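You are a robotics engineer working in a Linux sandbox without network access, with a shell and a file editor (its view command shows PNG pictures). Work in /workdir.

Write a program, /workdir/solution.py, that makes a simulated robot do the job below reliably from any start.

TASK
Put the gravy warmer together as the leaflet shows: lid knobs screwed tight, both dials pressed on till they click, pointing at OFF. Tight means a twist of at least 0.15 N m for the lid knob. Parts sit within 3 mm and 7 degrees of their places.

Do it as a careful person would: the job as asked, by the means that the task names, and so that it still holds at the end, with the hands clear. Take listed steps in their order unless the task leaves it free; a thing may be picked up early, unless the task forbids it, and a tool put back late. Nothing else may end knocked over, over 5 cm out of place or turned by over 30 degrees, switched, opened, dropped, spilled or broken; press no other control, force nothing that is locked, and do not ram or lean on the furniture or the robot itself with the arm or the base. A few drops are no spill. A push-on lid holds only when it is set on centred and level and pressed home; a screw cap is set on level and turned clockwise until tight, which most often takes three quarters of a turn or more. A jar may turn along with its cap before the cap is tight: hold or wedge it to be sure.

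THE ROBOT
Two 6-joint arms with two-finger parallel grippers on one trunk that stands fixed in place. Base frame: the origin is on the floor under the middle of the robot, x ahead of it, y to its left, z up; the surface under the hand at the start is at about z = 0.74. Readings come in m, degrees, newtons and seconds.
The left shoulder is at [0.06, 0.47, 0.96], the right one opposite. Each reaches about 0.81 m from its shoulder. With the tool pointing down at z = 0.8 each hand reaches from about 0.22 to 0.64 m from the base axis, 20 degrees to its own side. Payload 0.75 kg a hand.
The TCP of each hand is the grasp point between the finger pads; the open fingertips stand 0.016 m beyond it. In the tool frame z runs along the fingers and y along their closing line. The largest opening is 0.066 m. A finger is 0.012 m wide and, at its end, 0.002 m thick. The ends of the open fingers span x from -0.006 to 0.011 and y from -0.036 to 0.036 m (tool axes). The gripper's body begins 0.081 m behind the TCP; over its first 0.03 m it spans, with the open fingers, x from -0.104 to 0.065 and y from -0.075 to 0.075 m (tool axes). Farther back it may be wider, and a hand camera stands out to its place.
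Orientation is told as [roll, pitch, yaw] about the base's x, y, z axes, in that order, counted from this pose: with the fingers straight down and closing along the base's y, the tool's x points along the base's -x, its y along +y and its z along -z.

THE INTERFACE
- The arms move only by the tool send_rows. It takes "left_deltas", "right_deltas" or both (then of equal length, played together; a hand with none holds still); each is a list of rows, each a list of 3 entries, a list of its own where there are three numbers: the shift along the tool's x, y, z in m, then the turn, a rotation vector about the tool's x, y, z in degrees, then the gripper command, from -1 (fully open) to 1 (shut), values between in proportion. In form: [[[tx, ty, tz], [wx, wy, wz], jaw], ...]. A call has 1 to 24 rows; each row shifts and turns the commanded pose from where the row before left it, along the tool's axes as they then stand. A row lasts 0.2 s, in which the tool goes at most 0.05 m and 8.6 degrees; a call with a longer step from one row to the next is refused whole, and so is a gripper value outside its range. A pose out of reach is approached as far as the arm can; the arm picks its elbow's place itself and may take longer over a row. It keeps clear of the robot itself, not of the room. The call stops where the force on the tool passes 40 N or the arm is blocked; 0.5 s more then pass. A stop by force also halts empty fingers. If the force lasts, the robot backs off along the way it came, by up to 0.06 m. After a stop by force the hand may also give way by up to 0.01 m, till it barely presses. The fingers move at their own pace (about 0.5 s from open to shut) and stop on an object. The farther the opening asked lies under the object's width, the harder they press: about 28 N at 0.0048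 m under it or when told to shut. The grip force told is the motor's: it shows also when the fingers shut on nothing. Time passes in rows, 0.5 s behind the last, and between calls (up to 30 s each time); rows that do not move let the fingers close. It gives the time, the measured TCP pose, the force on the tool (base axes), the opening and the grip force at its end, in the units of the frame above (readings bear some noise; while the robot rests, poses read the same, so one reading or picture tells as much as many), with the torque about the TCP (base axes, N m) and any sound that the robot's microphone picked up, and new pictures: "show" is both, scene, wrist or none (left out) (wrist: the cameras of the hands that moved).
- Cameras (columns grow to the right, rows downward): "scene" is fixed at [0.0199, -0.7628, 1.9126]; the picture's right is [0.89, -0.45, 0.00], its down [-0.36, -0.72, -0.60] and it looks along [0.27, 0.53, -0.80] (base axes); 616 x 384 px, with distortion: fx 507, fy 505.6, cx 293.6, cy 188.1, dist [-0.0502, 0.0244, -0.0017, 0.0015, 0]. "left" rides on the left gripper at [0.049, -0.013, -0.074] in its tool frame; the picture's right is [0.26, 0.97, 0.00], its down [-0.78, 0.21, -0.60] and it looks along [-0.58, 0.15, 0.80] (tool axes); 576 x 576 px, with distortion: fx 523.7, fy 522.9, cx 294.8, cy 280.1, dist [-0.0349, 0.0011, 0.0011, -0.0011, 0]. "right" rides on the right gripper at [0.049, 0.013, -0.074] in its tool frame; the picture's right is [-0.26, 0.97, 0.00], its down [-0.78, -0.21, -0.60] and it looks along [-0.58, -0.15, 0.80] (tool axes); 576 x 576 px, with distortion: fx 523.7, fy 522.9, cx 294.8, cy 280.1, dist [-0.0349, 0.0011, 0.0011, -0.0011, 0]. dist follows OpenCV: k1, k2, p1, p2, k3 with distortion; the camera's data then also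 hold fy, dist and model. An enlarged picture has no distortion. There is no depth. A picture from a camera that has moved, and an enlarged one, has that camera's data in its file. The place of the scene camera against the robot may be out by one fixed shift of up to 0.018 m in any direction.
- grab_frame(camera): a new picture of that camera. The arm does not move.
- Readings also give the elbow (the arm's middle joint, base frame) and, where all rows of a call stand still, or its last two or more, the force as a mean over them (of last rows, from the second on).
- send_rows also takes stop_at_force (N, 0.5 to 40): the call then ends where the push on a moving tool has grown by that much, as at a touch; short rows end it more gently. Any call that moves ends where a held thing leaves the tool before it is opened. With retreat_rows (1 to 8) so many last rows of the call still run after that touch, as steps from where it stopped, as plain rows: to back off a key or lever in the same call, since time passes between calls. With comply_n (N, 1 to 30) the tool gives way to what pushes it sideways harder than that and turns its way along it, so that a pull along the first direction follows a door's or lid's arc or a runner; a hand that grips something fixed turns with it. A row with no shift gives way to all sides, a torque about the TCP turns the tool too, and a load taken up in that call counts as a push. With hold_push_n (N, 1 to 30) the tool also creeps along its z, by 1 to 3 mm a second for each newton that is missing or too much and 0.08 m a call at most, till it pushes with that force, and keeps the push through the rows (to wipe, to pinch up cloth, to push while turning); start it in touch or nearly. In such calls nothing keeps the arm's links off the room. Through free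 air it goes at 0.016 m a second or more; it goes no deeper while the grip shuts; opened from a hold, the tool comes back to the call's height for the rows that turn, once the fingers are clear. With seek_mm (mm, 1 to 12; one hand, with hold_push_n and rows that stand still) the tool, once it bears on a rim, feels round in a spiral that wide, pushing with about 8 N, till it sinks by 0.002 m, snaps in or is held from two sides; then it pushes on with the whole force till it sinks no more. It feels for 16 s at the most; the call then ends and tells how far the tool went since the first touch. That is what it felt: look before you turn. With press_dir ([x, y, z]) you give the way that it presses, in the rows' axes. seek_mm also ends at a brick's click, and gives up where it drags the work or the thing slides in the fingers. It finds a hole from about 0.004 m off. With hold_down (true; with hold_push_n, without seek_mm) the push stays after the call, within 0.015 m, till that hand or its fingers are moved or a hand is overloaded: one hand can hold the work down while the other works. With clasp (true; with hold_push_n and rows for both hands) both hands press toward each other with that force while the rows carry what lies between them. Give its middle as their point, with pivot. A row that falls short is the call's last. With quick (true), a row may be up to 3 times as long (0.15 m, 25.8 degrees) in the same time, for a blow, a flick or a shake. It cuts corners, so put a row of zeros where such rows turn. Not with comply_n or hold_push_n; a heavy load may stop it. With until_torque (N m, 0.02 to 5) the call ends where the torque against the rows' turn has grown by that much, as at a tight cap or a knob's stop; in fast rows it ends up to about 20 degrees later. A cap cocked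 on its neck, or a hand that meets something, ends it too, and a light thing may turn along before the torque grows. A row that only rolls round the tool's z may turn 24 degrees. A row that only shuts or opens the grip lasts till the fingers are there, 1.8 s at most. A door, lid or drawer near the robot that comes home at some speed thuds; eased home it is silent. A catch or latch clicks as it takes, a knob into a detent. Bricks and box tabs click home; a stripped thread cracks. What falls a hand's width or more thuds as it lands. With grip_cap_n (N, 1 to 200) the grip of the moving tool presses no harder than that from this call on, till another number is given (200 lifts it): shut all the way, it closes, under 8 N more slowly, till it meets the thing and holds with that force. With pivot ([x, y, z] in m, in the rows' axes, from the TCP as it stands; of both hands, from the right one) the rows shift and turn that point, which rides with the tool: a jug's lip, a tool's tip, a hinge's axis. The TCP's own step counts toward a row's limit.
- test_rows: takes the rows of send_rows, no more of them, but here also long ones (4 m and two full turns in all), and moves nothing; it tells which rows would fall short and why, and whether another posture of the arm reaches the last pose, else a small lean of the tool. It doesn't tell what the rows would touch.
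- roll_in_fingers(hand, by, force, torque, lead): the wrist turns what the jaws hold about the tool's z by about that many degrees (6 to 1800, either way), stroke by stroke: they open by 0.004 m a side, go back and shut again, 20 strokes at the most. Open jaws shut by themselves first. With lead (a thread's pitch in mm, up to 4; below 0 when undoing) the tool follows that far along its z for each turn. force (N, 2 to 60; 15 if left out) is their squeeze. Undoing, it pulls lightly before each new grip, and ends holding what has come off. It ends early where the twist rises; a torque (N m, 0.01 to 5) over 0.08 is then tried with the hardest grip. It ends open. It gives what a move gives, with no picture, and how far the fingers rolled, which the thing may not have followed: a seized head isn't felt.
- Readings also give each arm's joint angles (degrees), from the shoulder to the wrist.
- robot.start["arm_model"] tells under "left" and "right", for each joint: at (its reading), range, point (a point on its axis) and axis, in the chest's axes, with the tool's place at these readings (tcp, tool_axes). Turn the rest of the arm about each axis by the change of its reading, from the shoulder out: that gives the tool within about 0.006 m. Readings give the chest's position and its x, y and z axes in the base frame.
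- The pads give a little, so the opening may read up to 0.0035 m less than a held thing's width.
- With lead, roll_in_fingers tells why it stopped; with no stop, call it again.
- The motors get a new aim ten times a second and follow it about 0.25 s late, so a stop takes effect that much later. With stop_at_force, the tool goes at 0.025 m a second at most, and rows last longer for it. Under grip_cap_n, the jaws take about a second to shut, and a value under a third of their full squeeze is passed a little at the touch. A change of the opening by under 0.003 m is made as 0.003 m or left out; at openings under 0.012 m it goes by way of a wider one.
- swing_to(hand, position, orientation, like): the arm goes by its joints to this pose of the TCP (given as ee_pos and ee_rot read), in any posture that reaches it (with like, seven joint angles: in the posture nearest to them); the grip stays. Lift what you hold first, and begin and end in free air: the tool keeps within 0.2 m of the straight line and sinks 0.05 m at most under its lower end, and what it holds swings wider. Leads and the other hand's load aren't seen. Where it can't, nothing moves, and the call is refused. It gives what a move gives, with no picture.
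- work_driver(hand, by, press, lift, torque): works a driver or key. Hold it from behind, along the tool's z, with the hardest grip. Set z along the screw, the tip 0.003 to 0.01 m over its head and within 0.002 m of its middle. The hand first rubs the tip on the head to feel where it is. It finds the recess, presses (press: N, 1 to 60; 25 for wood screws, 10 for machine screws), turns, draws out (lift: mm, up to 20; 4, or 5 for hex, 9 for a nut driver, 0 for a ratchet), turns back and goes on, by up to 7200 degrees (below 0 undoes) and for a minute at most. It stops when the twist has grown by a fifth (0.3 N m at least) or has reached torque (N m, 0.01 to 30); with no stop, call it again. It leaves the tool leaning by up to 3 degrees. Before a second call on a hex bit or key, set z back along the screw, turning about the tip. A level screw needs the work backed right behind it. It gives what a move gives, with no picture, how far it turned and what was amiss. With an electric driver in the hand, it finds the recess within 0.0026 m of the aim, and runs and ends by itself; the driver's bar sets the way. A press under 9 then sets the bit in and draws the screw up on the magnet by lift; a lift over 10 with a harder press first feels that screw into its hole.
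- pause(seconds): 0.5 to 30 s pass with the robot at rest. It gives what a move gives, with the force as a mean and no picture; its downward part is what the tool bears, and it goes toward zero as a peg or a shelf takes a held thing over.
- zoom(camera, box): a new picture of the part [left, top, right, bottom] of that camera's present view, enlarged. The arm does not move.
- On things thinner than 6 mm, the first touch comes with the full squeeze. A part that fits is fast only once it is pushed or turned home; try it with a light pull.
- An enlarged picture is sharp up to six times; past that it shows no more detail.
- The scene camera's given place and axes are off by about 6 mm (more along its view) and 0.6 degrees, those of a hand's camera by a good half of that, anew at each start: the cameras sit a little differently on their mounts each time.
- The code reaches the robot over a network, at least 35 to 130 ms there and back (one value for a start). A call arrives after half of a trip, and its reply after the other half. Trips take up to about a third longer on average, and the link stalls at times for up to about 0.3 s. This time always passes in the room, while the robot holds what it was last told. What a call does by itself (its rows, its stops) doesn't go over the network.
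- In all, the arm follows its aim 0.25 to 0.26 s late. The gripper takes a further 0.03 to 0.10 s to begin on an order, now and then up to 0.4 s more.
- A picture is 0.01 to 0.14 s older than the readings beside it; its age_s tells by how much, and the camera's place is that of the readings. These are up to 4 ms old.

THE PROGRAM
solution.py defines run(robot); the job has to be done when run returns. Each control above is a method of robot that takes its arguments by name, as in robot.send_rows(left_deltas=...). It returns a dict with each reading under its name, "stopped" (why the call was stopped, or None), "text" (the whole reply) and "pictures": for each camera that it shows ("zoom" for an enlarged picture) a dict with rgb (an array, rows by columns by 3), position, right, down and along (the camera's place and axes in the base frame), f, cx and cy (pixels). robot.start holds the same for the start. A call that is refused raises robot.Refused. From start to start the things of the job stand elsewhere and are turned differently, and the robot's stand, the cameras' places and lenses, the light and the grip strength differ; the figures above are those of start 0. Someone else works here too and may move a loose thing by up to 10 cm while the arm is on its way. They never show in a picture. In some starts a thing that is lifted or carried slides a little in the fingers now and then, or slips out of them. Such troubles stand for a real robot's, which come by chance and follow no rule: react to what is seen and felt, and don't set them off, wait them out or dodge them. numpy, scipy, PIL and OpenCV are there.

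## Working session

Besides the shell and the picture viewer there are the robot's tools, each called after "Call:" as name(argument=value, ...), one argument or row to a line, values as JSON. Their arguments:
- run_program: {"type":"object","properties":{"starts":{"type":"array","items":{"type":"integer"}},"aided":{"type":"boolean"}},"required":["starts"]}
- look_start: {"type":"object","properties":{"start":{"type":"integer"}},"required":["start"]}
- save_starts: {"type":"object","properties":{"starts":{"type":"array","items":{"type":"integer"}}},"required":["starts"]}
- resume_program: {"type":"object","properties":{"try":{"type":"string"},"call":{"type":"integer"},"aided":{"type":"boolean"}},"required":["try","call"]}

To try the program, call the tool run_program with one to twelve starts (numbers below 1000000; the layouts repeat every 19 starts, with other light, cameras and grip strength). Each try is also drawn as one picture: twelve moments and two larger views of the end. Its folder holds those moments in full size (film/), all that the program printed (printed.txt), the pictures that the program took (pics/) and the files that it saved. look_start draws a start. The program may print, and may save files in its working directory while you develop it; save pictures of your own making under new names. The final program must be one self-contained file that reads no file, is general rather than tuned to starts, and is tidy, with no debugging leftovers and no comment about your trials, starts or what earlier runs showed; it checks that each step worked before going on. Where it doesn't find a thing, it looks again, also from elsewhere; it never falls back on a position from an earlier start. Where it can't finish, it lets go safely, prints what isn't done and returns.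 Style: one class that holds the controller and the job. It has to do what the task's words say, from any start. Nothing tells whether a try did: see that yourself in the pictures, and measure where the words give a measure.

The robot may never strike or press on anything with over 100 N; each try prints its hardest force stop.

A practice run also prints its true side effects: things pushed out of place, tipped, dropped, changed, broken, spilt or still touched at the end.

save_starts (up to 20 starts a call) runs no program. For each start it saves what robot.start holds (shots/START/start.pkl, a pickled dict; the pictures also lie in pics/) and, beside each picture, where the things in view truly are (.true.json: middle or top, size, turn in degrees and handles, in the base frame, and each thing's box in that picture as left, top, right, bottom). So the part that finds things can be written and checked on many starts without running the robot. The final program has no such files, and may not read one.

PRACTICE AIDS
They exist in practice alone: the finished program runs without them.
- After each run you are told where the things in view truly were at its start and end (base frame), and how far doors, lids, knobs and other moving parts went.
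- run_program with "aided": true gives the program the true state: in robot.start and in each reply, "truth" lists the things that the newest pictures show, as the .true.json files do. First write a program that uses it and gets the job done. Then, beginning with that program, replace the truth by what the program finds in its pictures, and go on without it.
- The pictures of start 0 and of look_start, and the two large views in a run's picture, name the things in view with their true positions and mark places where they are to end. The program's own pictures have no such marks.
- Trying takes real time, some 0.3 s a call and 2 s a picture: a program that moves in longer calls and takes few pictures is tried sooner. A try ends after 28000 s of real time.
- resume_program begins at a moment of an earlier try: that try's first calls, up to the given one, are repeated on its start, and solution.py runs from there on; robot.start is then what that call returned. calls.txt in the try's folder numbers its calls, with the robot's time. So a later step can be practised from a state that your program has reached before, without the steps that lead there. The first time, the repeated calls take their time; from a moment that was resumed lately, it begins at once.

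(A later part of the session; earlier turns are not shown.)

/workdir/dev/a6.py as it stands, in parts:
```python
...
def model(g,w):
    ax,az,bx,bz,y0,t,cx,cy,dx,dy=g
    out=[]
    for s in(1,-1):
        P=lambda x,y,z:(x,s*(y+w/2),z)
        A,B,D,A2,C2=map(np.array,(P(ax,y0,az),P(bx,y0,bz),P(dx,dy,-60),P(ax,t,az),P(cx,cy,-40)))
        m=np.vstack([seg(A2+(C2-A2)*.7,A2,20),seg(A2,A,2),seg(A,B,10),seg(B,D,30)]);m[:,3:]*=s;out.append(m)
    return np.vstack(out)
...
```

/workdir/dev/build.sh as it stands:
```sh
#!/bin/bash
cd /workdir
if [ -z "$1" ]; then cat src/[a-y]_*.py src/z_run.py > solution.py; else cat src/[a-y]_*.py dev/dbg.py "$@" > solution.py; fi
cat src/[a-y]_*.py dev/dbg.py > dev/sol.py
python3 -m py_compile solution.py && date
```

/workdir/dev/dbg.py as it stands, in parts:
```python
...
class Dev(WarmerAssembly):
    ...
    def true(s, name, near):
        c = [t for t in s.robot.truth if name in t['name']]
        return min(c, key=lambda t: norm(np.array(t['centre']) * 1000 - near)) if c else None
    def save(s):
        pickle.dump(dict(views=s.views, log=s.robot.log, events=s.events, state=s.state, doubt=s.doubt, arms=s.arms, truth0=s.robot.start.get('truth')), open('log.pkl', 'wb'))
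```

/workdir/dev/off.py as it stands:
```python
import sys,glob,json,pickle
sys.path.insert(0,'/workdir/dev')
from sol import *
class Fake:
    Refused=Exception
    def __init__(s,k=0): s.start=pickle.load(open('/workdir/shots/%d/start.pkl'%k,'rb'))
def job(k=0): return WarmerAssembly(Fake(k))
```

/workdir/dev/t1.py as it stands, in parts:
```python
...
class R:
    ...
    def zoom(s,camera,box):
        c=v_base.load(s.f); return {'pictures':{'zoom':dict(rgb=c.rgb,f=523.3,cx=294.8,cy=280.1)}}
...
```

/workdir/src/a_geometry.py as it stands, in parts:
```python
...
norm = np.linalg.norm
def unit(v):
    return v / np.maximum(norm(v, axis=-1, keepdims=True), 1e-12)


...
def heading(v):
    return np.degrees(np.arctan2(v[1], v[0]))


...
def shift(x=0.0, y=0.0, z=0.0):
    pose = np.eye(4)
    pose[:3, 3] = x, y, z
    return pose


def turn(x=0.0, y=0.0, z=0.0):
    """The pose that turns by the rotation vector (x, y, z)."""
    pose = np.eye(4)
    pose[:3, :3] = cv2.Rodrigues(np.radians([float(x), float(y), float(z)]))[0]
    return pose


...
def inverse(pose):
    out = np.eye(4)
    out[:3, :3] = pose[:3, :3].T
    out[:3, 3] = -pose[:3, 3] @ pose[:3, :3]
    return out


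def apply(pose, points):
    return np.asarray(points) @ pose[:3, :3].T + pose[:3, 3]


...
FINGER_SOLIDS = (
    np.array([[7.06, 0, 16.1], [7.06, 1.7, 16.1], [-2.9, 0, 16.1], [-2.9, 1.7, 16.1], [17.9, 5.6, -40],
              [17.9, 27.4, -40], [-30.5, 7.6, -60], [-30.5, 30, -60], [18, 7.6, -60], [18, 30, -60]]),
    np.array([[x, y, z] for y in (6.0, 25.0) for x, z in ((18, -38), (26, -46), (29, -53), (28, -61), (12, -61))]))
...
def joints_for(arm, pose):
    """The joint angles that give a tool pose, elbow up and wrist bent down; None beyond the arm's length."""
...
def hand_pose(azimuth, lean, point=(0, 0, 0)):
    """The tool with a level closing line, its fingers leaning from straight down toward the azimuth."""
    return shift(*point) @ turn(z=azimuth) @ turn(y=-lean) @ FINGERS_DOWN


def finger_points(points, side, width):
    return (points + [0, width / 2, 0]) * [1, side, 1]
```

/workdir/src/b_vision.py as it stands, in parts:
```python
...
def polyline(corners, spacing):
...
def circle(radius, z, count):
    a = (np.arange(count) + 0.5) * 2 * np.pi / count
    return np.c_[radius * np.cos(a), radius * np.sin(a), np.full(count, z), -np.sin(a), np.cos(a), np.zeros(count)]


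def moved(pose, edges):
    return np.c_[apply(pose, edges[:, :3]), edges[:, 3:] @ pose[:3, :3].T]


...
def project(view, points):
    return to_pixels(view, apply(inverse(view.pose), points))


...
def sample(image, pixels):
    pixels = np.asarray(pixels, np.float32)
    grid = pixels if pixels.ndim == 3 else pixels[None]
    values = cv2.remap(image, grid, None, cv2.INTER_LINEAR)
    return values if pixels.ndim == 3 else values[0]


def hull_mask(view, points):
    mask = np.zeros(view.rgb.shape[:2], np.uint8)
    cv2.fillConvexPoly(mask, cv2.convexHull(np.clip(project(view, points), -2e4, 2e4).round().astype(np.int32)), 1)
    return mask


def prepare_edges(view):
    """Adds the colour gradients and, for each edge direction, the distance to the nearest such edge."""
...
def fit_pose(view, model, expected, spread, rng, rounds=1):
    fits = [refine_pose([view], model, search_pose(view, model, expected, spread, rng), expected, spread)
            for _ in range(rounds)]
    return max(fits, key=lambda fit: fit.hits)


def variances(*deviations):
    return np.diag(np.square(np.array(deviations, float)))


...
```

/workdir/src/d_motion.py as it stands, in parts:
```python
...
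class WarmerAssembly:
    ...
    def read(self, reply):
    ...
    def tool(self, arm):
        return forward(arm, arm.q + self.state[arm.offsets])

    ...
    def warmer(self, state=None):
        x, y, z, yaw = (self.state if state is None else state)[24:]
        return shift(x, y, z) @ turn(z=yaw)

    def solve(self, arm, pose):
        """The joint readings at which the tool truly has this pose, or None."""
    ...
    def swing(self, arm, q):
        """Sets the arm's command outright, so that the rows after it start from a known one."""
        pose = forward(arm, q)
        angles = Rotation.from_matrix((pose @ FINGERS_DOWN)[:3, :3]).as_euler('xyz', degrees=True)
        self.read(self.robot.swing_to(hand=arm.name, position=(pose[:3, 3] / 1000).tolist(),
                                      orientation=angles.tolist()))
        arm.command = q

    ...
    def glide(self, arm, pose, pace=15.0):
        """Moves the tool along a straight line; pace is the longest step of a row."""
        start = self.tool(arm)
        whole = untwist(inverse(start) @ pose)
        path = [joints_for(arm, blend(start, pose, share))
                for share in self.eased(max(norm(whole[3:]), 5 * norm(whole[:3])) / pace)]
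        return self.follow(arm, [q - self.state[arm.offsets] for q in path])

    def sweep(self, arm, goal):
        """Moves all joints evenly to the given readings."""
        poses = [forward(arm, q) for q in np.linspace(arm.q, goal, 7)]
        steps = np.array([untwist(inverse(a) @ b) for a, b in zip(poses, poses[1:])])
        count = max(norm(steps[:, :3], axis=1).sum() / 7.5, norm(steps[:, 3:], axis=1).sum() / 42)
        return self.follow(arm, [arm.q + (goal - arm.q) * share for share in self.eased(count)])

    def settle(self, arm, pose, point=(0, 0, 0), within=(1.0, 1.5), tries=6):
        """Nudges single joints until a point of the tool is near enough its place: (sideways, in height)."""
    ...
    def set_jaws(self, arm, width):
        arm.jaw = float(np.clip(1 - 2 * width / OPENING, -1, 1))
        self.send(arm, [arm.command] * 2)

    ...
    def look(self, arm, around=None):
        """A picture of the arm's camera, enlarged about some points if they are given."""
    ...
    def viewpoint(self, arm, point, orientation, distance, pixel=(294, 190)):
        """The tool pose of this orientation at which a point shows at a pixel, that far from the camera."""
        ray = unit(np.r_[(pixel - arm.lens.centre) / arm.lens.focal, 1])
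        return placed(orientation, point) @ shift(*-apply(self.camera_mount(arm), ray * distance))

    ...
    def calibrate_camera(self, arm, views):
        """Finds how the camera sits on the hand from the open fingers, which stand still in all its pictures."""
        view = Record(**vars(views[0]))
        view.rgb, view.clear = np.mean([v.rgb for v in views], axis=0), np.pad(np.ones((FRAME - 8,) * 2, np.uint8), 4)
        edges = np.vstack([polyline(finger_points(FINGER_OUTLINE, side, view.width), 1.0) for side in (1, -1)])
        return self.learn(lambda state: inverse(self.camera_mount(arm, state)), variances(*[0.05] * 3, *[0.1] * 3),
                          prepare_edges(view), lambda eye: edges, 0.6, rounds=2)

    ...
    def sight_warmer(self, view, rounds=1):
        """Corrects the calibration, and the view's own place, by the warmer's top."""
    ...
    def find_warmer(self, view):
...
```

```bash
cd /workdir && cat >> src/b_vision.py <<'E'
def lathe(*profile):
    """A body of revolution about z from its (radius, height) outline, given from the bottom's middle outward."""
    profile = np.array(profile, float)
    radius, height = profile.max(0)
    solid = np.zeros((int(height * 5) + 3, int(radius * 5) + 3), np.uint8)
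    cv2.fillPoly(solid, [np.round(profile * 5 + [0, 1]).astype(np.int32)], 1)
    return Record(profile=profile, radius=radius, height=height, solid=cv2.erode(solid, np.ones((3, 3))),
                  normals=unit(np.diff(profile, axis=0))[:, ::-1] * [1, -1])


def within(shape, points):
    rows = np.clip(np.round(points[..., 2] * 5 + 1), 0, len(shape.solid) - 1).astype(int)
    columns = np.minimum(np.round(np.hypot(points[..., 0], points[..., 1]) * 5), shape.solid.shape[1] - 1).astype(int)
    return shape.solid[rows, columns] > 0


def screened(shape, points, eye):
    """Which points the body hides from the eye."""
    steps = np.linspace(0.06, 1, 70)[:, None] ** 2 * np.hypot(2 * shape.radius, shape.height)
    return within(shape, points[:, None] + steps * unit(eye - points)[:, None]).any(1)


def outline(shape, eye):
    """The edge model of a body of revolution: its creases and contours as the eye sees them."""
    rows, spacing = [], shape.radius / 12
    for k, ((r, z), (r_next, z_next), (out, up)) in enumerate(zip(shape.profile, shape.profile[1:], shape.normals)):
        if r > 0:
            ring = circle(r, z, int(max(20, 2 * np.pi * r / spacing)))
            facing = shape.normals[k - 1:k + 1] @ [ring[:, :2] @ eye[:2] / r - r, np.full(len(ring), eye[2] - z)]
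            rows.append(ring[(facing[0] * facing[1] < 0) | (shape.normals[k - 1] @ shape.normals[k] < 0.88)])
        cosine = (r + up * (z - eye[2]) / out) / (norm(eye[:2]) + 1e-9) if out > 0.05 else 2
        if abs(cosine) < 1:
            line = polyline([[r, 0, z], [r_next, 0, z_next]], min(spacing, 0.4 * r + 0.1))
            rows += [moved(turn(z=heading(eye) + side * np.degrees(np.arccos(cosine))), line) for side in (1, -1)]
    edges = np.vstack(rows)
    return edges[~screened(shape, edges[:, :3], eye)]


E
cat >> src/c_things.py <<'E'
SHAPES = {
    'dial': lathe((0, 0), (15, 0), (14.5, 16), (13.3, 17.4), (0, 17.4)),
    'collar': lathe((3.6, 0), (14, 0), (14, 8), (12, 10), (3.6, 10), (3.6, 0)),
    'knob': lathe((0, 0), (11, 0), (11, 12), (17, 12), (17, 23), (14, 26), (0, 26)),
    'lid': lathe((0, 0), (54, 0), (54, 5), (9, 12), (9, 20), (3, 20), (3, 40), (2, 41), (0, 41)),
    'crock': lathe((0, 0), (52, 0), (52, 65), (60, 65), (60, 77), (55, 77), (55, 71), (48, 71), (48, 5), (0, 5)),
}


E
sed -i 's/facing = shape.normals\[k - 1:k + 1\] @/facing = shape.normals[[k - 1, k]] @/' src/b_vision.py
cat > dev/ycal.py <<'E'
SURVEY = ((6, 240, -20, 1100), (-2, 400, -10, 1100), (-26, 440, 0, 1140), (-30, 280, -10, 1140), (-50, 200, -20, 1100), (-48, 400, 5, 1120))
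def park(j, arm):
    j.sweep(arm, j.solve(arm, hand_pose(0, 0, [330, 470 * arm.side, 1050])))
def prepare(j, quick=False):
    for arm in j.arms:
        j.swing(arm, j.solve(arm, hand_pose(0, 0, [330, 470 * arm.side, 1050])))
    found = False
    for arm in j.arms:
        views = []
        j.tag = 'survey'
        for az, r, lean, z in SURVEY[::5] if quick else SURVEY:
            a = arm.side * az
            j.sweep(arm, j.solve(arm, hand_pose(a, lean, arm.shoulder * [1, 1, 0] + apply(turn(z=a), [r, 0, z]))))
            views.append(j.look(arm))
        f = j.calibrate_camera(arm, views)
        j.tag = 'warmer'
        v = j.look(arm)
        g = j.sight_warmer(v, rounds=3) if found else j.find_warmer(v)
        found = True
        out = [f and f.match, g and g.match]
        P = apply(j.warmer(), [0, -35, 0]); az = heading(P - arm.shoulder)
        for da, lean, d in ((45, 20, 330), (-45, 20, 330), (0, 25, 270), (20, 35, 220), (-20, 30, 220)):
            q = j.solve(arm, j.viewpoint(arm, P, hand_pose(az + da, lean), d))
            if q is None: continue
            j.sweep(arm, q)
            f = j.sight_warmer(j.look(arm))
            out.append(f and f.match)
        print(np.array(out, float))
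        park(j, arm)
    print('warmer', j.state[24:], 'offset', apply(inverse(j.warmer()), np.array(j.true('gravy', 0)['centre']) * 1000))
def truepose(j, name, near):
    ts = [t for t in j.robot.start['truth'] if t['name'].endswith(name)]
    t = min(ts, key=lambda t: norm(np.array(t['centre']) * 1000 - near))
    return shift(t['centre'][0] * 1000, t['centre'][1] * 1000, t['foot_top_z'][0] * 1000) @ turn(z=t['yaw'])
def cage(shape, pose, pad=1.2):
    return apply(pose, np.vstack([circle(shape.radius * pad, z, 12)[:, :3] for z in (-2, shape.height + 2)]))
E
cat > dev/y2.py <<'E'
def run(robot):
    j = Dev(robot); t0 = time.time()
    try:
        prepare(j)
        L, R = j.arms
        for name, h, w in (('dial', 11, 50), ('knob', 19, 55), ('collar', 7, 50), ('lid', 19, 40), ('crock', 62, 40)):
            shape = SHAPES[name]; pose = truepose(j, name, L.shoulder); P = pose[:3, 3]
            az = heading(P - L.shoulder); j.tag = name
            j.sweep(L, j.solve(L, j.viewpoint(L, P + [0, 0, shape.height / 2], hand_pose(az, 5), 150 + 2 * shape.radius)))
            v = j.look(L, cage(shape, pose, 1.7))
            f = fit_pose(v, lambda eye: outline(shape, eye), pose, variances(1, 1, .01, 5, 5, 1), j.rng, 2)
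            print(name, '%.2f' % f.match, f.pose[:3, 3] - P); P = f.pose[:3, 3]
            G = hand_pose(az, 20, P + [0, 0, h]) @ shift(-2.1, 54 if name == 'crock' else 0, -12)
            j.set_jaws(L, w)
            j.glide(L, shift(z=45) @ G); j.glide(L, G, 6); j.settle(L, G)
            j.set_jaws(L, 0); j.read(robot.pause(seconds=.5))
            print('  width', L.width, j.reply['left_gripper_force'])
            held = inverse(j.tool(L)) @ f.pose
            j.glide(L, shift(z=100) @ G, 10)
            j.sweep(L, j.solve(L, hand_pose(-55, 20, [370, 40, 960])))
            j.tag = name + ' held'
            j.look(L)
            for lean, da in ((54, 0), (54, -25), (90, 0)):
                pose = j.tool(L) @ held; C = apply(pose, [0, 0, shape.height / 2])
                for a in (0, -10, 10, -20, 20, -30, 30):
                    q = j.solve(R, j.viewpoint(R, C, hand_pose(heading(C - R.shoulder) + da + a, lean), 200 + 1.5 * shape.radius, (294, 200)))
                    if q is not None: break
                if q is None: print('no view', lean); continue
                j.sweep(R, q); j.look(R, cage(shape, pose, 1.4)); j.views[-1]['part'] = pose
            park(j, R)
            print('  true', j.true(name, C), pose[:3, 3], L.width)
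            j.sweep(L, j.solve(L, shift(z=100) @ G)); j.glide(L, G, 8)
            j.set_jaws(L, w); j.glide(L, shift(z=100) @ G); j.set_jaws(L, 66)
        print(round(time.time() - t0))
    finally:
        j.save()
E
cat > dev/t3.py <<'E'
from off import *
j=job(); R=j.arms[1]
for C in ([370,40,950],[370,40,1000],[450,130,950],[450,200,950]):
  C=np.array(C,float)
  for lean in (45,54,70,90):
    print(C,lean,[joints_for(R,j.viewpoint(R,C,hand_pose(heading(C-R.shoulder)+a,lean),220,(294,200))) for a in (0,-30)])
E
dev/build.sh dev/ycal.py dev/y2.py; cd dev; python3 t3.py
```

```text
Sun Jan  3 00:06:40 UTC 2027
[370.  40. 950.] 45 [array([ 61.14,  -0.02, 113.76,  -4.74,  21.35,   6.14]), array([ 79.63,  11.97,  97.88, -46.9 ,  48.75,  76.22])]
[370.  40. 950.] 54 [array([ 61.35,  -0.48, 123.79, -38.2 ,   3.46,  39.71]), array([ 82.66,  12.58, 106.13, -66.31,  45.59,  96.85])]
[370.  40. 950.] 70 [array([  61.63,    7.46,  135.48, -174.96,   33.01,  176.77]), array([ 86.29,  19.81, 115.07, -98.12,  53.25, 131.71])]
[370.  40. 950.] 90 [array([  61.64,   30.42,  135.28, -176.97,   75.72,  179.25]), array([  86.48,   37.22,  114.82, -119.11,   75.52,  155.83])]
[ 370.   40. 1000.] 45 [array([ 61.14,  -3.1 , 107.3 ,  -3.36,  30.88,   4.61]), array([ 79.63,   9.47,  91.46, -41.99,  55.13,  68.28])]
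[ 370.   40. 1000.] 54 [array([ 61.35,  -5.2 , 118.45,  -9.59,  12.96,  10.9 ]), array([ 82.66,   8.72, 101.1 , -59.1 ,  49.67,  86.16])]
[ 370.   40. 1000.] 70 [array([  61.63,   -0.76,  132.68, -172.68,   22.06,  174.21]), array([ 86.29,  13.57, 112.66, -91.57,  52.52, 120.89])]
[ 370.   40. 1000.] 90 [array([  61.64,   19.62,  136.69, -176.79,   66.35,  178.71]), array([  86.48,   28.98,  116.02, -117.31,   72.19,  149.36])]
[450. 130. 950.] 45 [array([58.77, 21.07, 84.25, -2.57, 29.72,  3.5 ]), array([ 73.18,  34.1 ,  62.75, -38.41,  55.23,  60.73])]
[450. 130. 950.] 54 [array([58.89, 19.23, 96.  , -8.2 , 10.89,  9.17]), array([ 75.37,  32.19,  74.55, -55.99,  46.87,  78.88])]
[450. 130. 950.] 70 [array([  59.02,   23.58,  108.43, -174.87,   22.08,  175.95]), array([ 77.96,  35.8 ,  86.  , -91.65,  46.92, 115.31])]
[450. 130. 950.] 90 [array([  59.03,   39.74,  108.37, -177.58,   58.14,  178.72]), array([  78.1 ,   49.29,   85.85, -119.75,   63.72,  142.24])]
[450. 200. 950.] 45 [array([61.39, 33.4 , 63.96, -1.84, 37.67,  2.58]), array([ 74.33,  53.69,  26.78, -32.42,  67.66,  48.4 ])]
[450. 200. 950.] 54 [array([61.47, 29.93, 78.43, -4.46, 17.7 ,  5.23]), array([ 76.25,  45.62,  50.41, -48.1 ,  51.97,  66.2 ])]
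[450. 200. 950.] 70 [array([  61.58,   32.33,   92.48, -173.48,   14.89,  174.3 ]), array([ 78.49,  46.14,  66.3 , -83.59,  45.27, 102.2 ])]
[450. 200. 950.] 90 [array([  61.58,   46.39,   92.47, -177.63,   48.89,  178.44]), array([  78.61,   58.22,   66.18, -116.31,   57.09,  132.3 ])]
```

```bash
cd /workdir && sed -i 's/hand_pose(-55, 20, \[370, 40, 960\])/hand_pose(-65, 20, [430, 130, 990])/; s/((54, 0), (54, -25), (90, 0))/((30, -20), (56, -25), (85, -25))/' dev/y2.py && dev/build.sh dev/ycal.py dev/y2.py
```

```text
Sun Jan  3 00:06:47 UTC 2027
```

Call:
run_program(
  starts=[11,16],
  aided=true,
)

```text
start 11: the program ran to its end; ended at 326 s after 168 calls; force stops 0; side effects: none; picture: runs/010_start11/film.png
truly, at the start (base frame, m): gravy warmer middle [0.555, 0.023, 0.786], turned -91.0 degrees; red crock middle [0.594, 0.293, 0.79], turned -92.0 degrees; crock lid middle [0.425, 0.312, 0.772], turned 102.0 degrees; knob collar middle [0.617, 0.418, 0.757], turned 73.0 degrees; cream crock middle [0.602, -0.215, 0.79], turned 10.0 degrees; crock lid middle [0.396, -0.238, 0.772], turned -94.0 degrees; knob collar middle [0.575, -0.464, 0.745], turned -139.0 degrees; lid knob middle [0.537, 0.398, 0.765], turned 0.0 degrees; heat dial middle [0.46, 0.407, 0.761], turned 75.0 degrees; lid knob middle [0.518, -0.417, 0.753], turned 85.0 degrees; heat dial middle [0.41, -0.354, 0.761], turned 41.0 degrees; right crock board middle [0.53, -0.285, 0.746], turned -90.0 degrees; left crock board middle [0.52, 0.334, 0.746], turned -92.0 degrees; blue napkin middle [0.546, -0.59, 0.759], its own corners [[0.582, -0.485, 0.741], [0.636, -0.597, 0.741], [0.457, -0.671, 0.742], [0.53, -0.6, 0.784]], 24% lying open
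truly, at the end (base frame, m): gravy warmer middle [0.555, 0.023, 0.786], turned -91.0 degrees; red crock middle [0.601, 0.297, 0.79], turned -88.0 degrees; crock lid middle [0.465, 0.299, 0.772], turned 102.0 degrees; knob collar middle [0.616, 0.419, 0.757], turned 74.0 degrees; cream crock middle [0.602, -0.215, 0.79], turned 10.0 degrees; crock lid middle [0.396, -0.238, 0.772], turned -94.0 degrees; knob collar middle [0.575, -0.464, 0.745], turned -139.0 degrees; lid knob middle [0.537, 0.399, 0.765], turned 0.0 degrees; heat dial middle [0.463, 0.406, 0.761], turned 72.0 degrees; lid knob middle [0.518, -0.417, 0.753], turned 85.0 degrees; heat dial middle [0.41, -0.354, 0.761], turned 41.0 degrees; left crock board middle [0.52, 0.333, 0.746], turned -92.0 degrees; warmer leaflet middle [0.832, 0.039, 0.873], turned -82.0 degrees; blue napkin middle [0.546, -0.59, 0.759], its own corners [[0.582, -0.485, 0.741], [0.636, -0.597, 0.741], [0.457, -0.671, 0.742], [0.53, -0.6, 0.784]], 24% lying open; right crock board middle [0.53, -0.285, 0.746], turned -90.0 degrees
[1.   0.9  0.94 0.9  0.93 0.97 0.93]
[1.   0.76 0.73 0.85 0.78 0.85]
warmer [566.54  19.45 820.27 -90.7 ] offset [ -3.41 -11.59 -34.27]
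dial 0.53 [ 6.68 -1.46  3.59]
  width 28.5 33.1
  true {'name': 'heat dial', 'centre': [0.421, 0.128, 0.97], 'size': [0.03, 0.029, 0.018], 'yaw': 20.0, 'tilt': 1, 'foot_top_z': [0.961, 0.979]} [429.66 126.8  965.4 ] 28.5
knob 0.77 [10.53 -1.47 -3.15]
  width 32.300000000000004 32.7
  true {'name': 'lid knob', 'centre': [0.42, 0.134, 0.98], 'size': [0.034, 0.033, 0.026], 'yaw': -57.0, 'tilt': 1, 'foot_top_z': [0.967, 0.993]} [429.97 129.79 963.73] 32.300000000000004
collar 0.89 [ 9.36 -0.64 -2.83]
  width 26.599999999999998 32.9
  true {'name': 'knob collar', 'centre': [0.42, 0.133, 0.979], 'size': [0.027, 0.028, 0.01], 'yaw': 14.0, 'tilt': 1, 'foot_top_z': [0.974, 0.984]} [430.43 127.35 973.15] 26.599999999999998
lid 0.06 [ 3.72 -2.38 -0.26]
  width 0.0 26.3
  true {'name': 'crock lid', 'centre': [0.465, 0.299, 0.772], 'size': [0.108, 0.108, 0.041], 'yaw': 102.0, 'tilt': 0, 'foot_top_z': [0.752, 0.793]} [428.77 129.89 958.74] 0.0
crock 0.44 [ 8.23 -2.05 -0.32]
  width 12.200000000000001 33.2
CUT None ["right hand out of reach, approached as far as the arm can: row 8 (row 8: the arm would meet the robot's body; short by 0.008 m and 2.0 degrees)"]
  true {'name': 'red crock', 'centre': [0.381, 0.112, 0.938], 'size': [0.12, 0.12, 0.077], 'yaw': -135.0, 'tilt': 14, 'foot_top_z': [0.881, 0.994]} [381.31 107.83 912.73] 11.4
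261

start 16: the program ran to its end; ended at 330 s after 173 calls; force stops 0; side effects: none; picture: runs/010_start16/film.png
truly, at the start (base frame, m): gravy warmer middle [0.528, 0.052, 0.786], turned 0.0 degrees; red crock middle [0.611, 0.296, 0.79], turned -83.0 degrees; crock lid middle [0.46, 0.277, 0.772], turned -83.0 degrees; knob collar middle [0.581, 0.42, 0.757], turned -23.0 degrees; cream crock middle [0.59, -0.218, 0.79], turned -96.0 degrees; crock lid middle [0.395, -0.198, 0.772], turned -153.0 degrees; knob collar middle [0.616, -0.447, 0.745], turned 84.0 degrees; lid knob middle [0.522, 0.402, 0.765], turned -83.0 degrees; heat dial middle [0.403, 0.361, 0.761], turned -77.0 degrees; lid knob middle [0.528, -0.35, 0.765], turned 152.0 degrees; heat dial middle [0.334, -0.352, 0.749], turned 175.0 degrees; right crock board middle [0.511, -0.248, 0.746], turned -96.0 degrees; left crock board middle [0.532, 0.324, 0.746], turned -83.0 degrees; blue napkin middle [0.546, -0.59, 0.759], its own corners [[0.582, -0.485, 0.741], [0.636, -0.597, 0.741], [0.457, -0.671, 0.742], [0.53, -0.6, 0.784]], 24% lying open
truly, at the end (base frame, m): gravy warmer middle [0.528, 0.052, 0.786], turned 0.0 degrees; red crock middle [0.612, 0.305, 0.79], turned -85.0 degrees; crock lid middle [0.458, 0.277, 0.772], turned -83.0 degrees; knob collar middle [0.579, 0.42, 0.757], turned -24.0 degrees; cream crock middle [0.59, -0.218, 0.79], turned -96.0 degrees; crock lid middle [0.395, -0.198, 0.772], turned -153.0 degrees; knob collar middle [0.616, -0.447, 0.745], turned 84.0 degrees; heat dial middle [0.402, 0.36, 0.761], turned -76.0 degrees; lid knob middle [0.528, -0.35, 0.765], turned 152.0 degrees; heat dial middle [0.334, -0.352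, 0.749], turned 175.0 degrees; left crock board middle [0.532, 0.324, 0.746], turned -83.0 degrees; warmer leaflet middle [0.861, 0.071, 0.873], turned -88.0 degrees; blue napkin middle [0.546, -0.59, 0.759], its own corners [[0.582, -0.485, 0.741], [0.636, -0.597, 0.741], [0.457, -0.671, 0.742], [0.53, -0.6, 0.784]], 24% lying open; right crock board middle [0.511, -0.248, 0.746], turned -96.0 degrees
[0.99 0.77 0.86 0.95 0.92 0.88 0.93]
[1.   0.8  0.9  0.89 0.91 0.91]
warmer [534.72  55.4  820.23   0.47] offset [ -6.75  -3.34 -34.23]
dial 0.47 [0.91 2.81 2.96]
  width 29.2 32.6
  true {'name': 'heat dial', 'centre': [0.429, 0.124, 0.971], 'size': [0.03, 0.029, 0.018], 'yaw': -123.0, 'tilt': 0, 'foot_top_z': [0.962, 0.98]} [432.94 129.76 964.55] 29.2
knob 0.70 [ 4.31  3.7  -3.57]
  width 32.2 32.7
  true {'name': 'lid knob', 'centre': [0.427, 0.127, 0.98], 'size': [0.034, 0.033, 0.026], 'yaw': -139.0, 'tilt': 0, 'foot_top_z': [0.967, 0.993]} [432.29 128.52 964.59] 32.2
collar 0.83 [ 3.88  3.88 -2.69]
  width 25.8 33.0
  true {'name': 'knob collar', 'centre': [0.427, 0.127, 0.981], 'size': [0.027, 0.028, 0.01], 'yaw': -82.0, 'tilt': 1, 'foot_top_z': [0.976, 0.986]} [433.37 129.29 973.93] 25.8
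lid 0.67 [ 3.49  2.29 -0.33]
  width 16.400000000000002 32.9
  true {'name': 'crock lid', 'centre': [0.425, 0.124, 0.974], 'size': [0.108, 0.108, 0.041], 'yaw': -122.0, 'tilt': 1, 'foot_top_z': [0.952, 0.996]} [431.51 127.27 953.18] 16.400000000000002
crock 0.35 [ 2.71  4.98 -0.36]
  width 11.4 33.0
  true {'name': 'red crock', 'centre': [0.384, 0.112, 0.939], 'size': [0.12, 0.12, 0.077], 'yaw': -132.0, 'tilt': 15, 'foot_top_z': [0.882, 0.995]} [381.72 111.1  913.09] 10.6
268
```

```bash
cd /workdir && cat >> dev/off.py <<'E'
def load(run):
    d=glob.glob('/workdir/runs/'+run)[0]
    L=pickle.load(open(d+'/log.pkl','rb'))
    fs=sorted(glob.glob(d+'/pics/*zoom.png'),key=lambda f:int(f.split('/')[-1].split('_')[0]))
    for v,f in zip(L['views'],fs): v['file']=f
    return L
def view_of(L,d,edges=True):
    v=Record(**d); v.arm=[a for a in L['arms'] if a.name==d['arm']][0]
    v.rgb=cv2.imread(d['file'])[...,::-1].copy()
    hidden=sum(hull_mask(v,apply(v.tool,finger_points(s,side,v.width))) for s in FINGER_SOLIDS for side in (1,-1))
    v.clear=cv2.erode((hidden==0).astype(np.uint8),np.ones((11,11)),borderValue=0)
    return prepare_edges(v) if edges else v
def draw(v,pose,model,im=None,col=(0,255,0)):
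    im=v.rgb[...,::-1].copy() if im is None else im
    for p in project(v,apply(pose,model(apply(inverse(pose),v.pose[:3,3]))[:,:3])):
        if abs(p).max()<3000: cv2.circle(im,tuple(int(round(c*16)) for c in p),12,col,-1,cv2.LINE_AA,4)
    return im
def sheet(ims,cols,size=None,out='/workdir/v/a.png'):
    ims=[cv2.resize(i,(size,size),interpolation=cv2.INTER_AREA) if size else i for i in ims]
    while len(ims)%cols: ims.append(ims[0]*0)
    cv2.imwrite(out,np.vstack([np.hstack(ims[i:i+cols]) for i in range(0,len(ims),cols)]))
def label(im,s,y=22,sc=.7):
    cv2.putText(im,s,(4,y),0,sc,(0,0,0),4,cv2.LINE_AA); cv2.putText(im,s,(4,y),0,sc,(0,255,255),1,cv2.LINE_AA); return im
E
cd dev; python3 - <<'E'
from off import *
L=load('010_start16')
sheet([cv2.imread(v['file'])[::-1,::-1] for v in L['views'] if 'held' in v['tag']],4,400)
E
```

```text
(no output)
```

View /workdir/v/a.png

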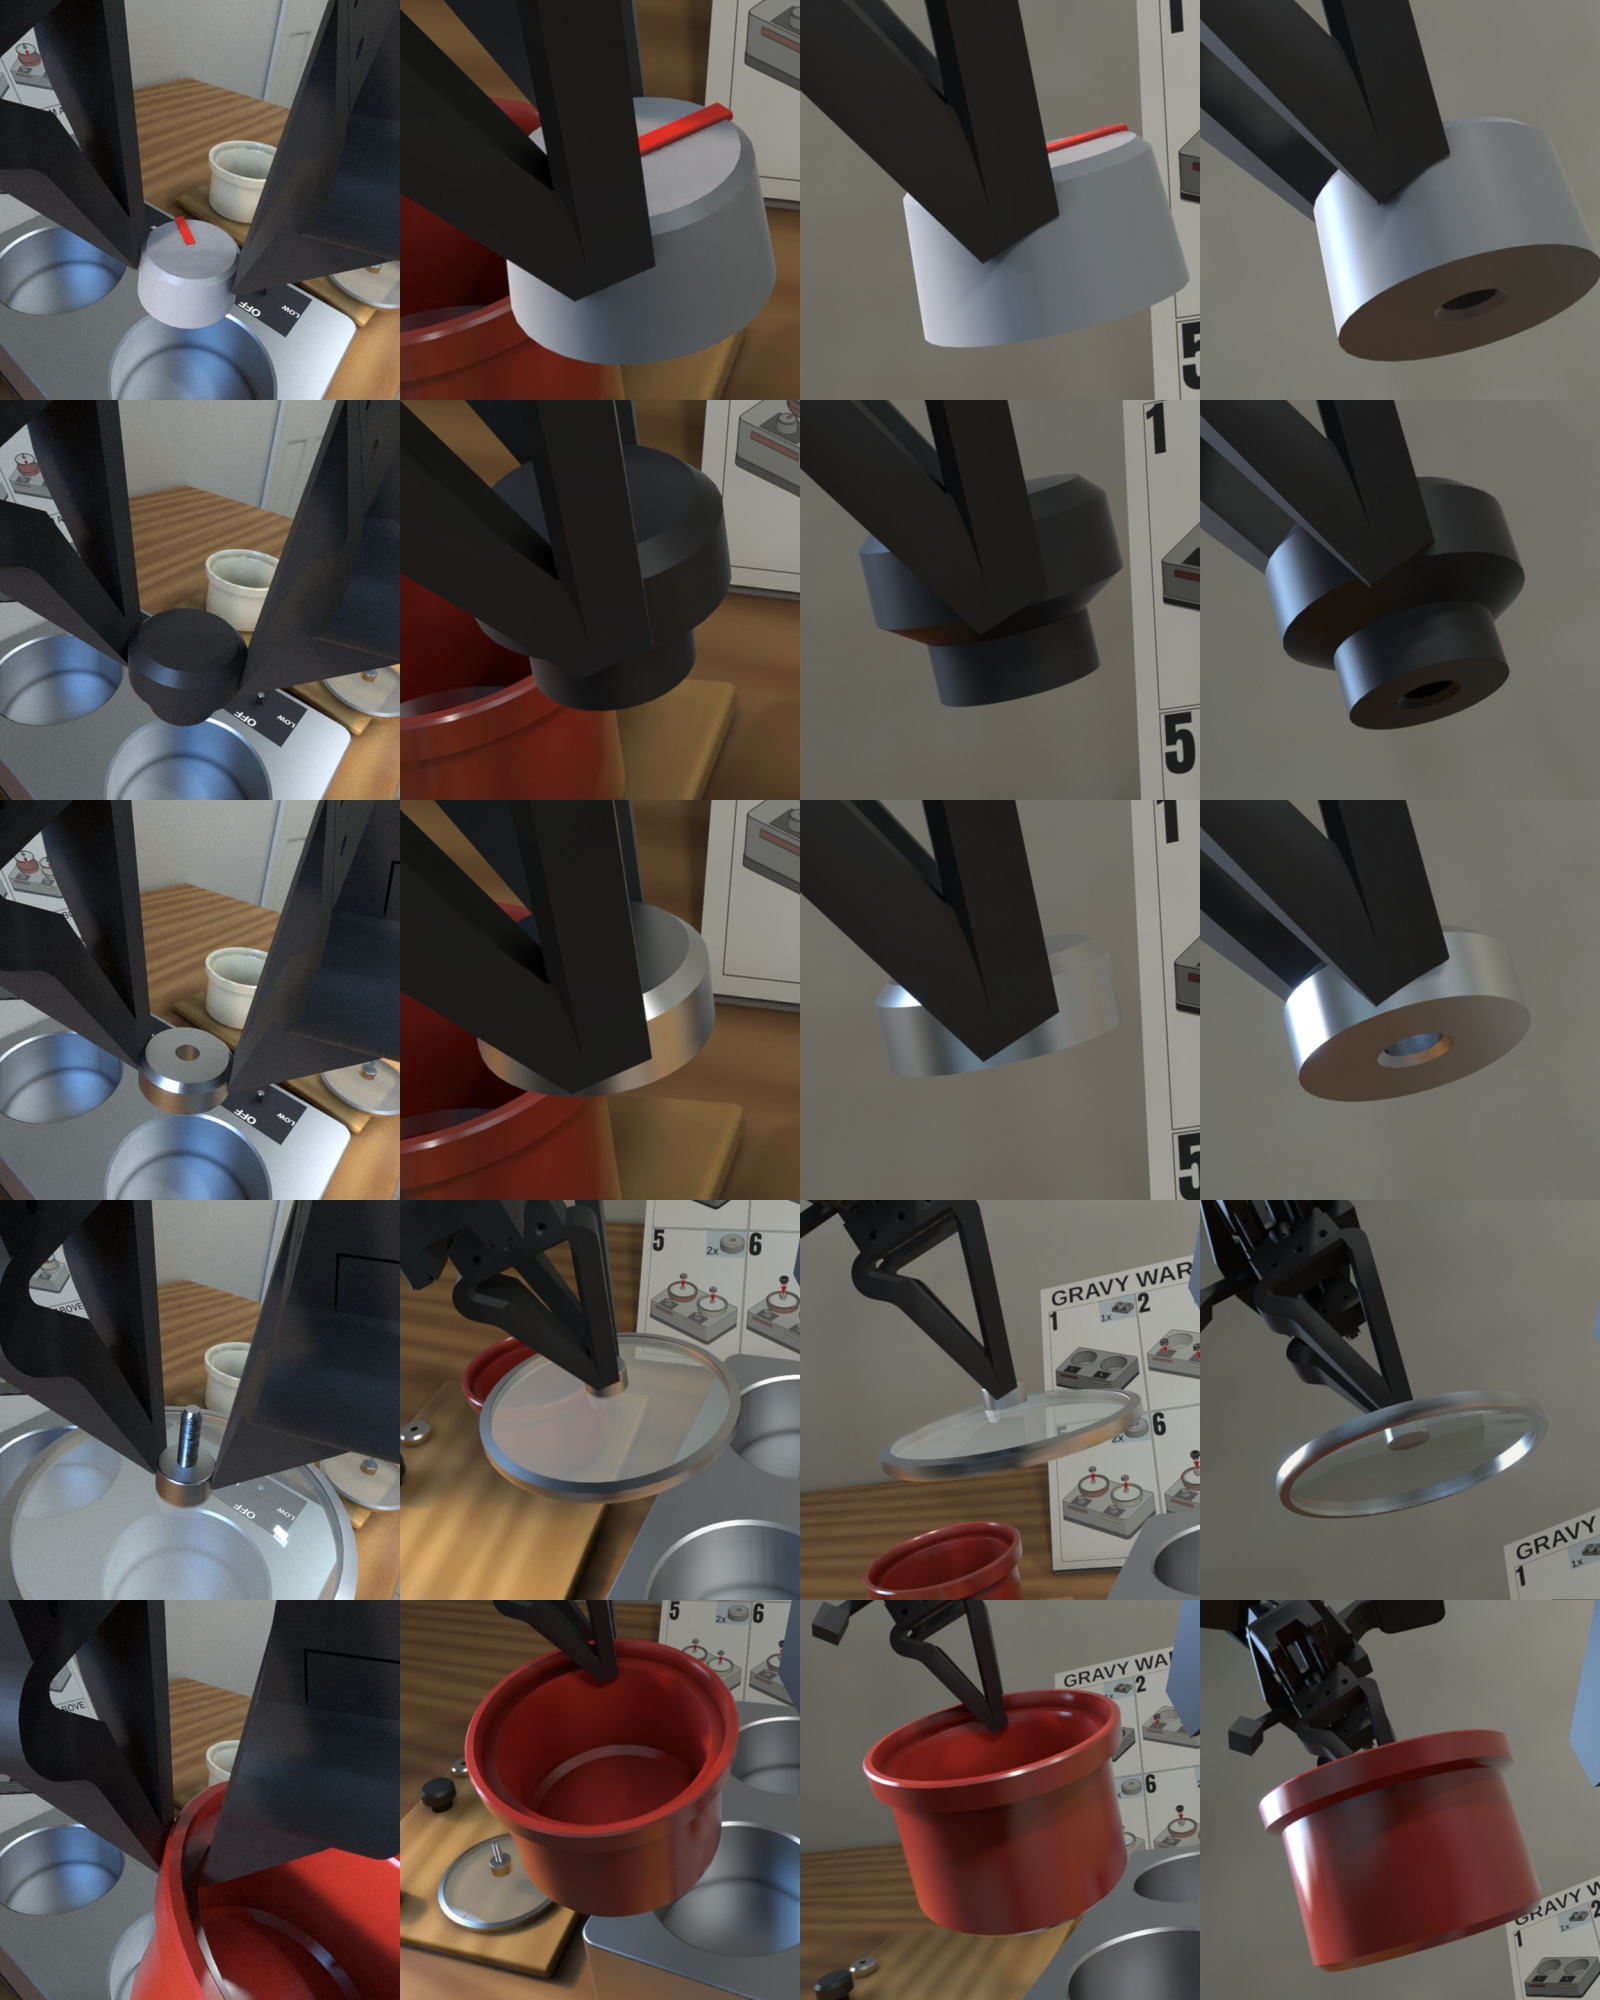

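```bash
cd /workdir/dev; cat > t4.py <<'E'
from off import *
L=load('010_start16'); rng=np.random.default_rng(0)
ims=[]
for name in SHAPES:
    d=[v for v in L['views'] if v['tag']==name+' held'][2]; v=view_of(L,d); sh=SHAPES[name]
    pose=d['part']; 
    e=v.pose[:3,3]-pose[:3,3]; F=shift(*pose[:3,3])@turn(z=heading(e)+90)
    R=22 if sh.radius<30 else 75; s=640/(2*R)
    xs=(np.arange(640)/s-R); zs=sh.height/2+R-np.arange(640)/s
    P=np.stack([xs[None]+0*zs[:,None],0*xs[None]+0*zs[:,None],0*xs[None]+zs[:,None]],-1)
    im=(255*(sample(v.rgb,project(v,apply(F,P)))/255.)**.6).astype('u1')[...,::-1].copy()
    st=5 if R<30 else 10
    for x in range(-100,100,st):
        for z in range(-50,100,st): cv2.circle(im,(int((x+R)*s),int((sh.height/2+R-z)*s)),2 if x and z else 3,(0,255,0),-1)
    print(name,e)
    ims.append(im)
sheet(ims,3)
E
python3 t4.py
```

```text
dial [-196.66  -97.95   37.22]
collar [-197.19  -97.31   34.36]
knob [-200.76 -100.21   42.24]
lid [-250.66 -123.43   55.82]
crock [-250.8  -141.13   73.51]
```

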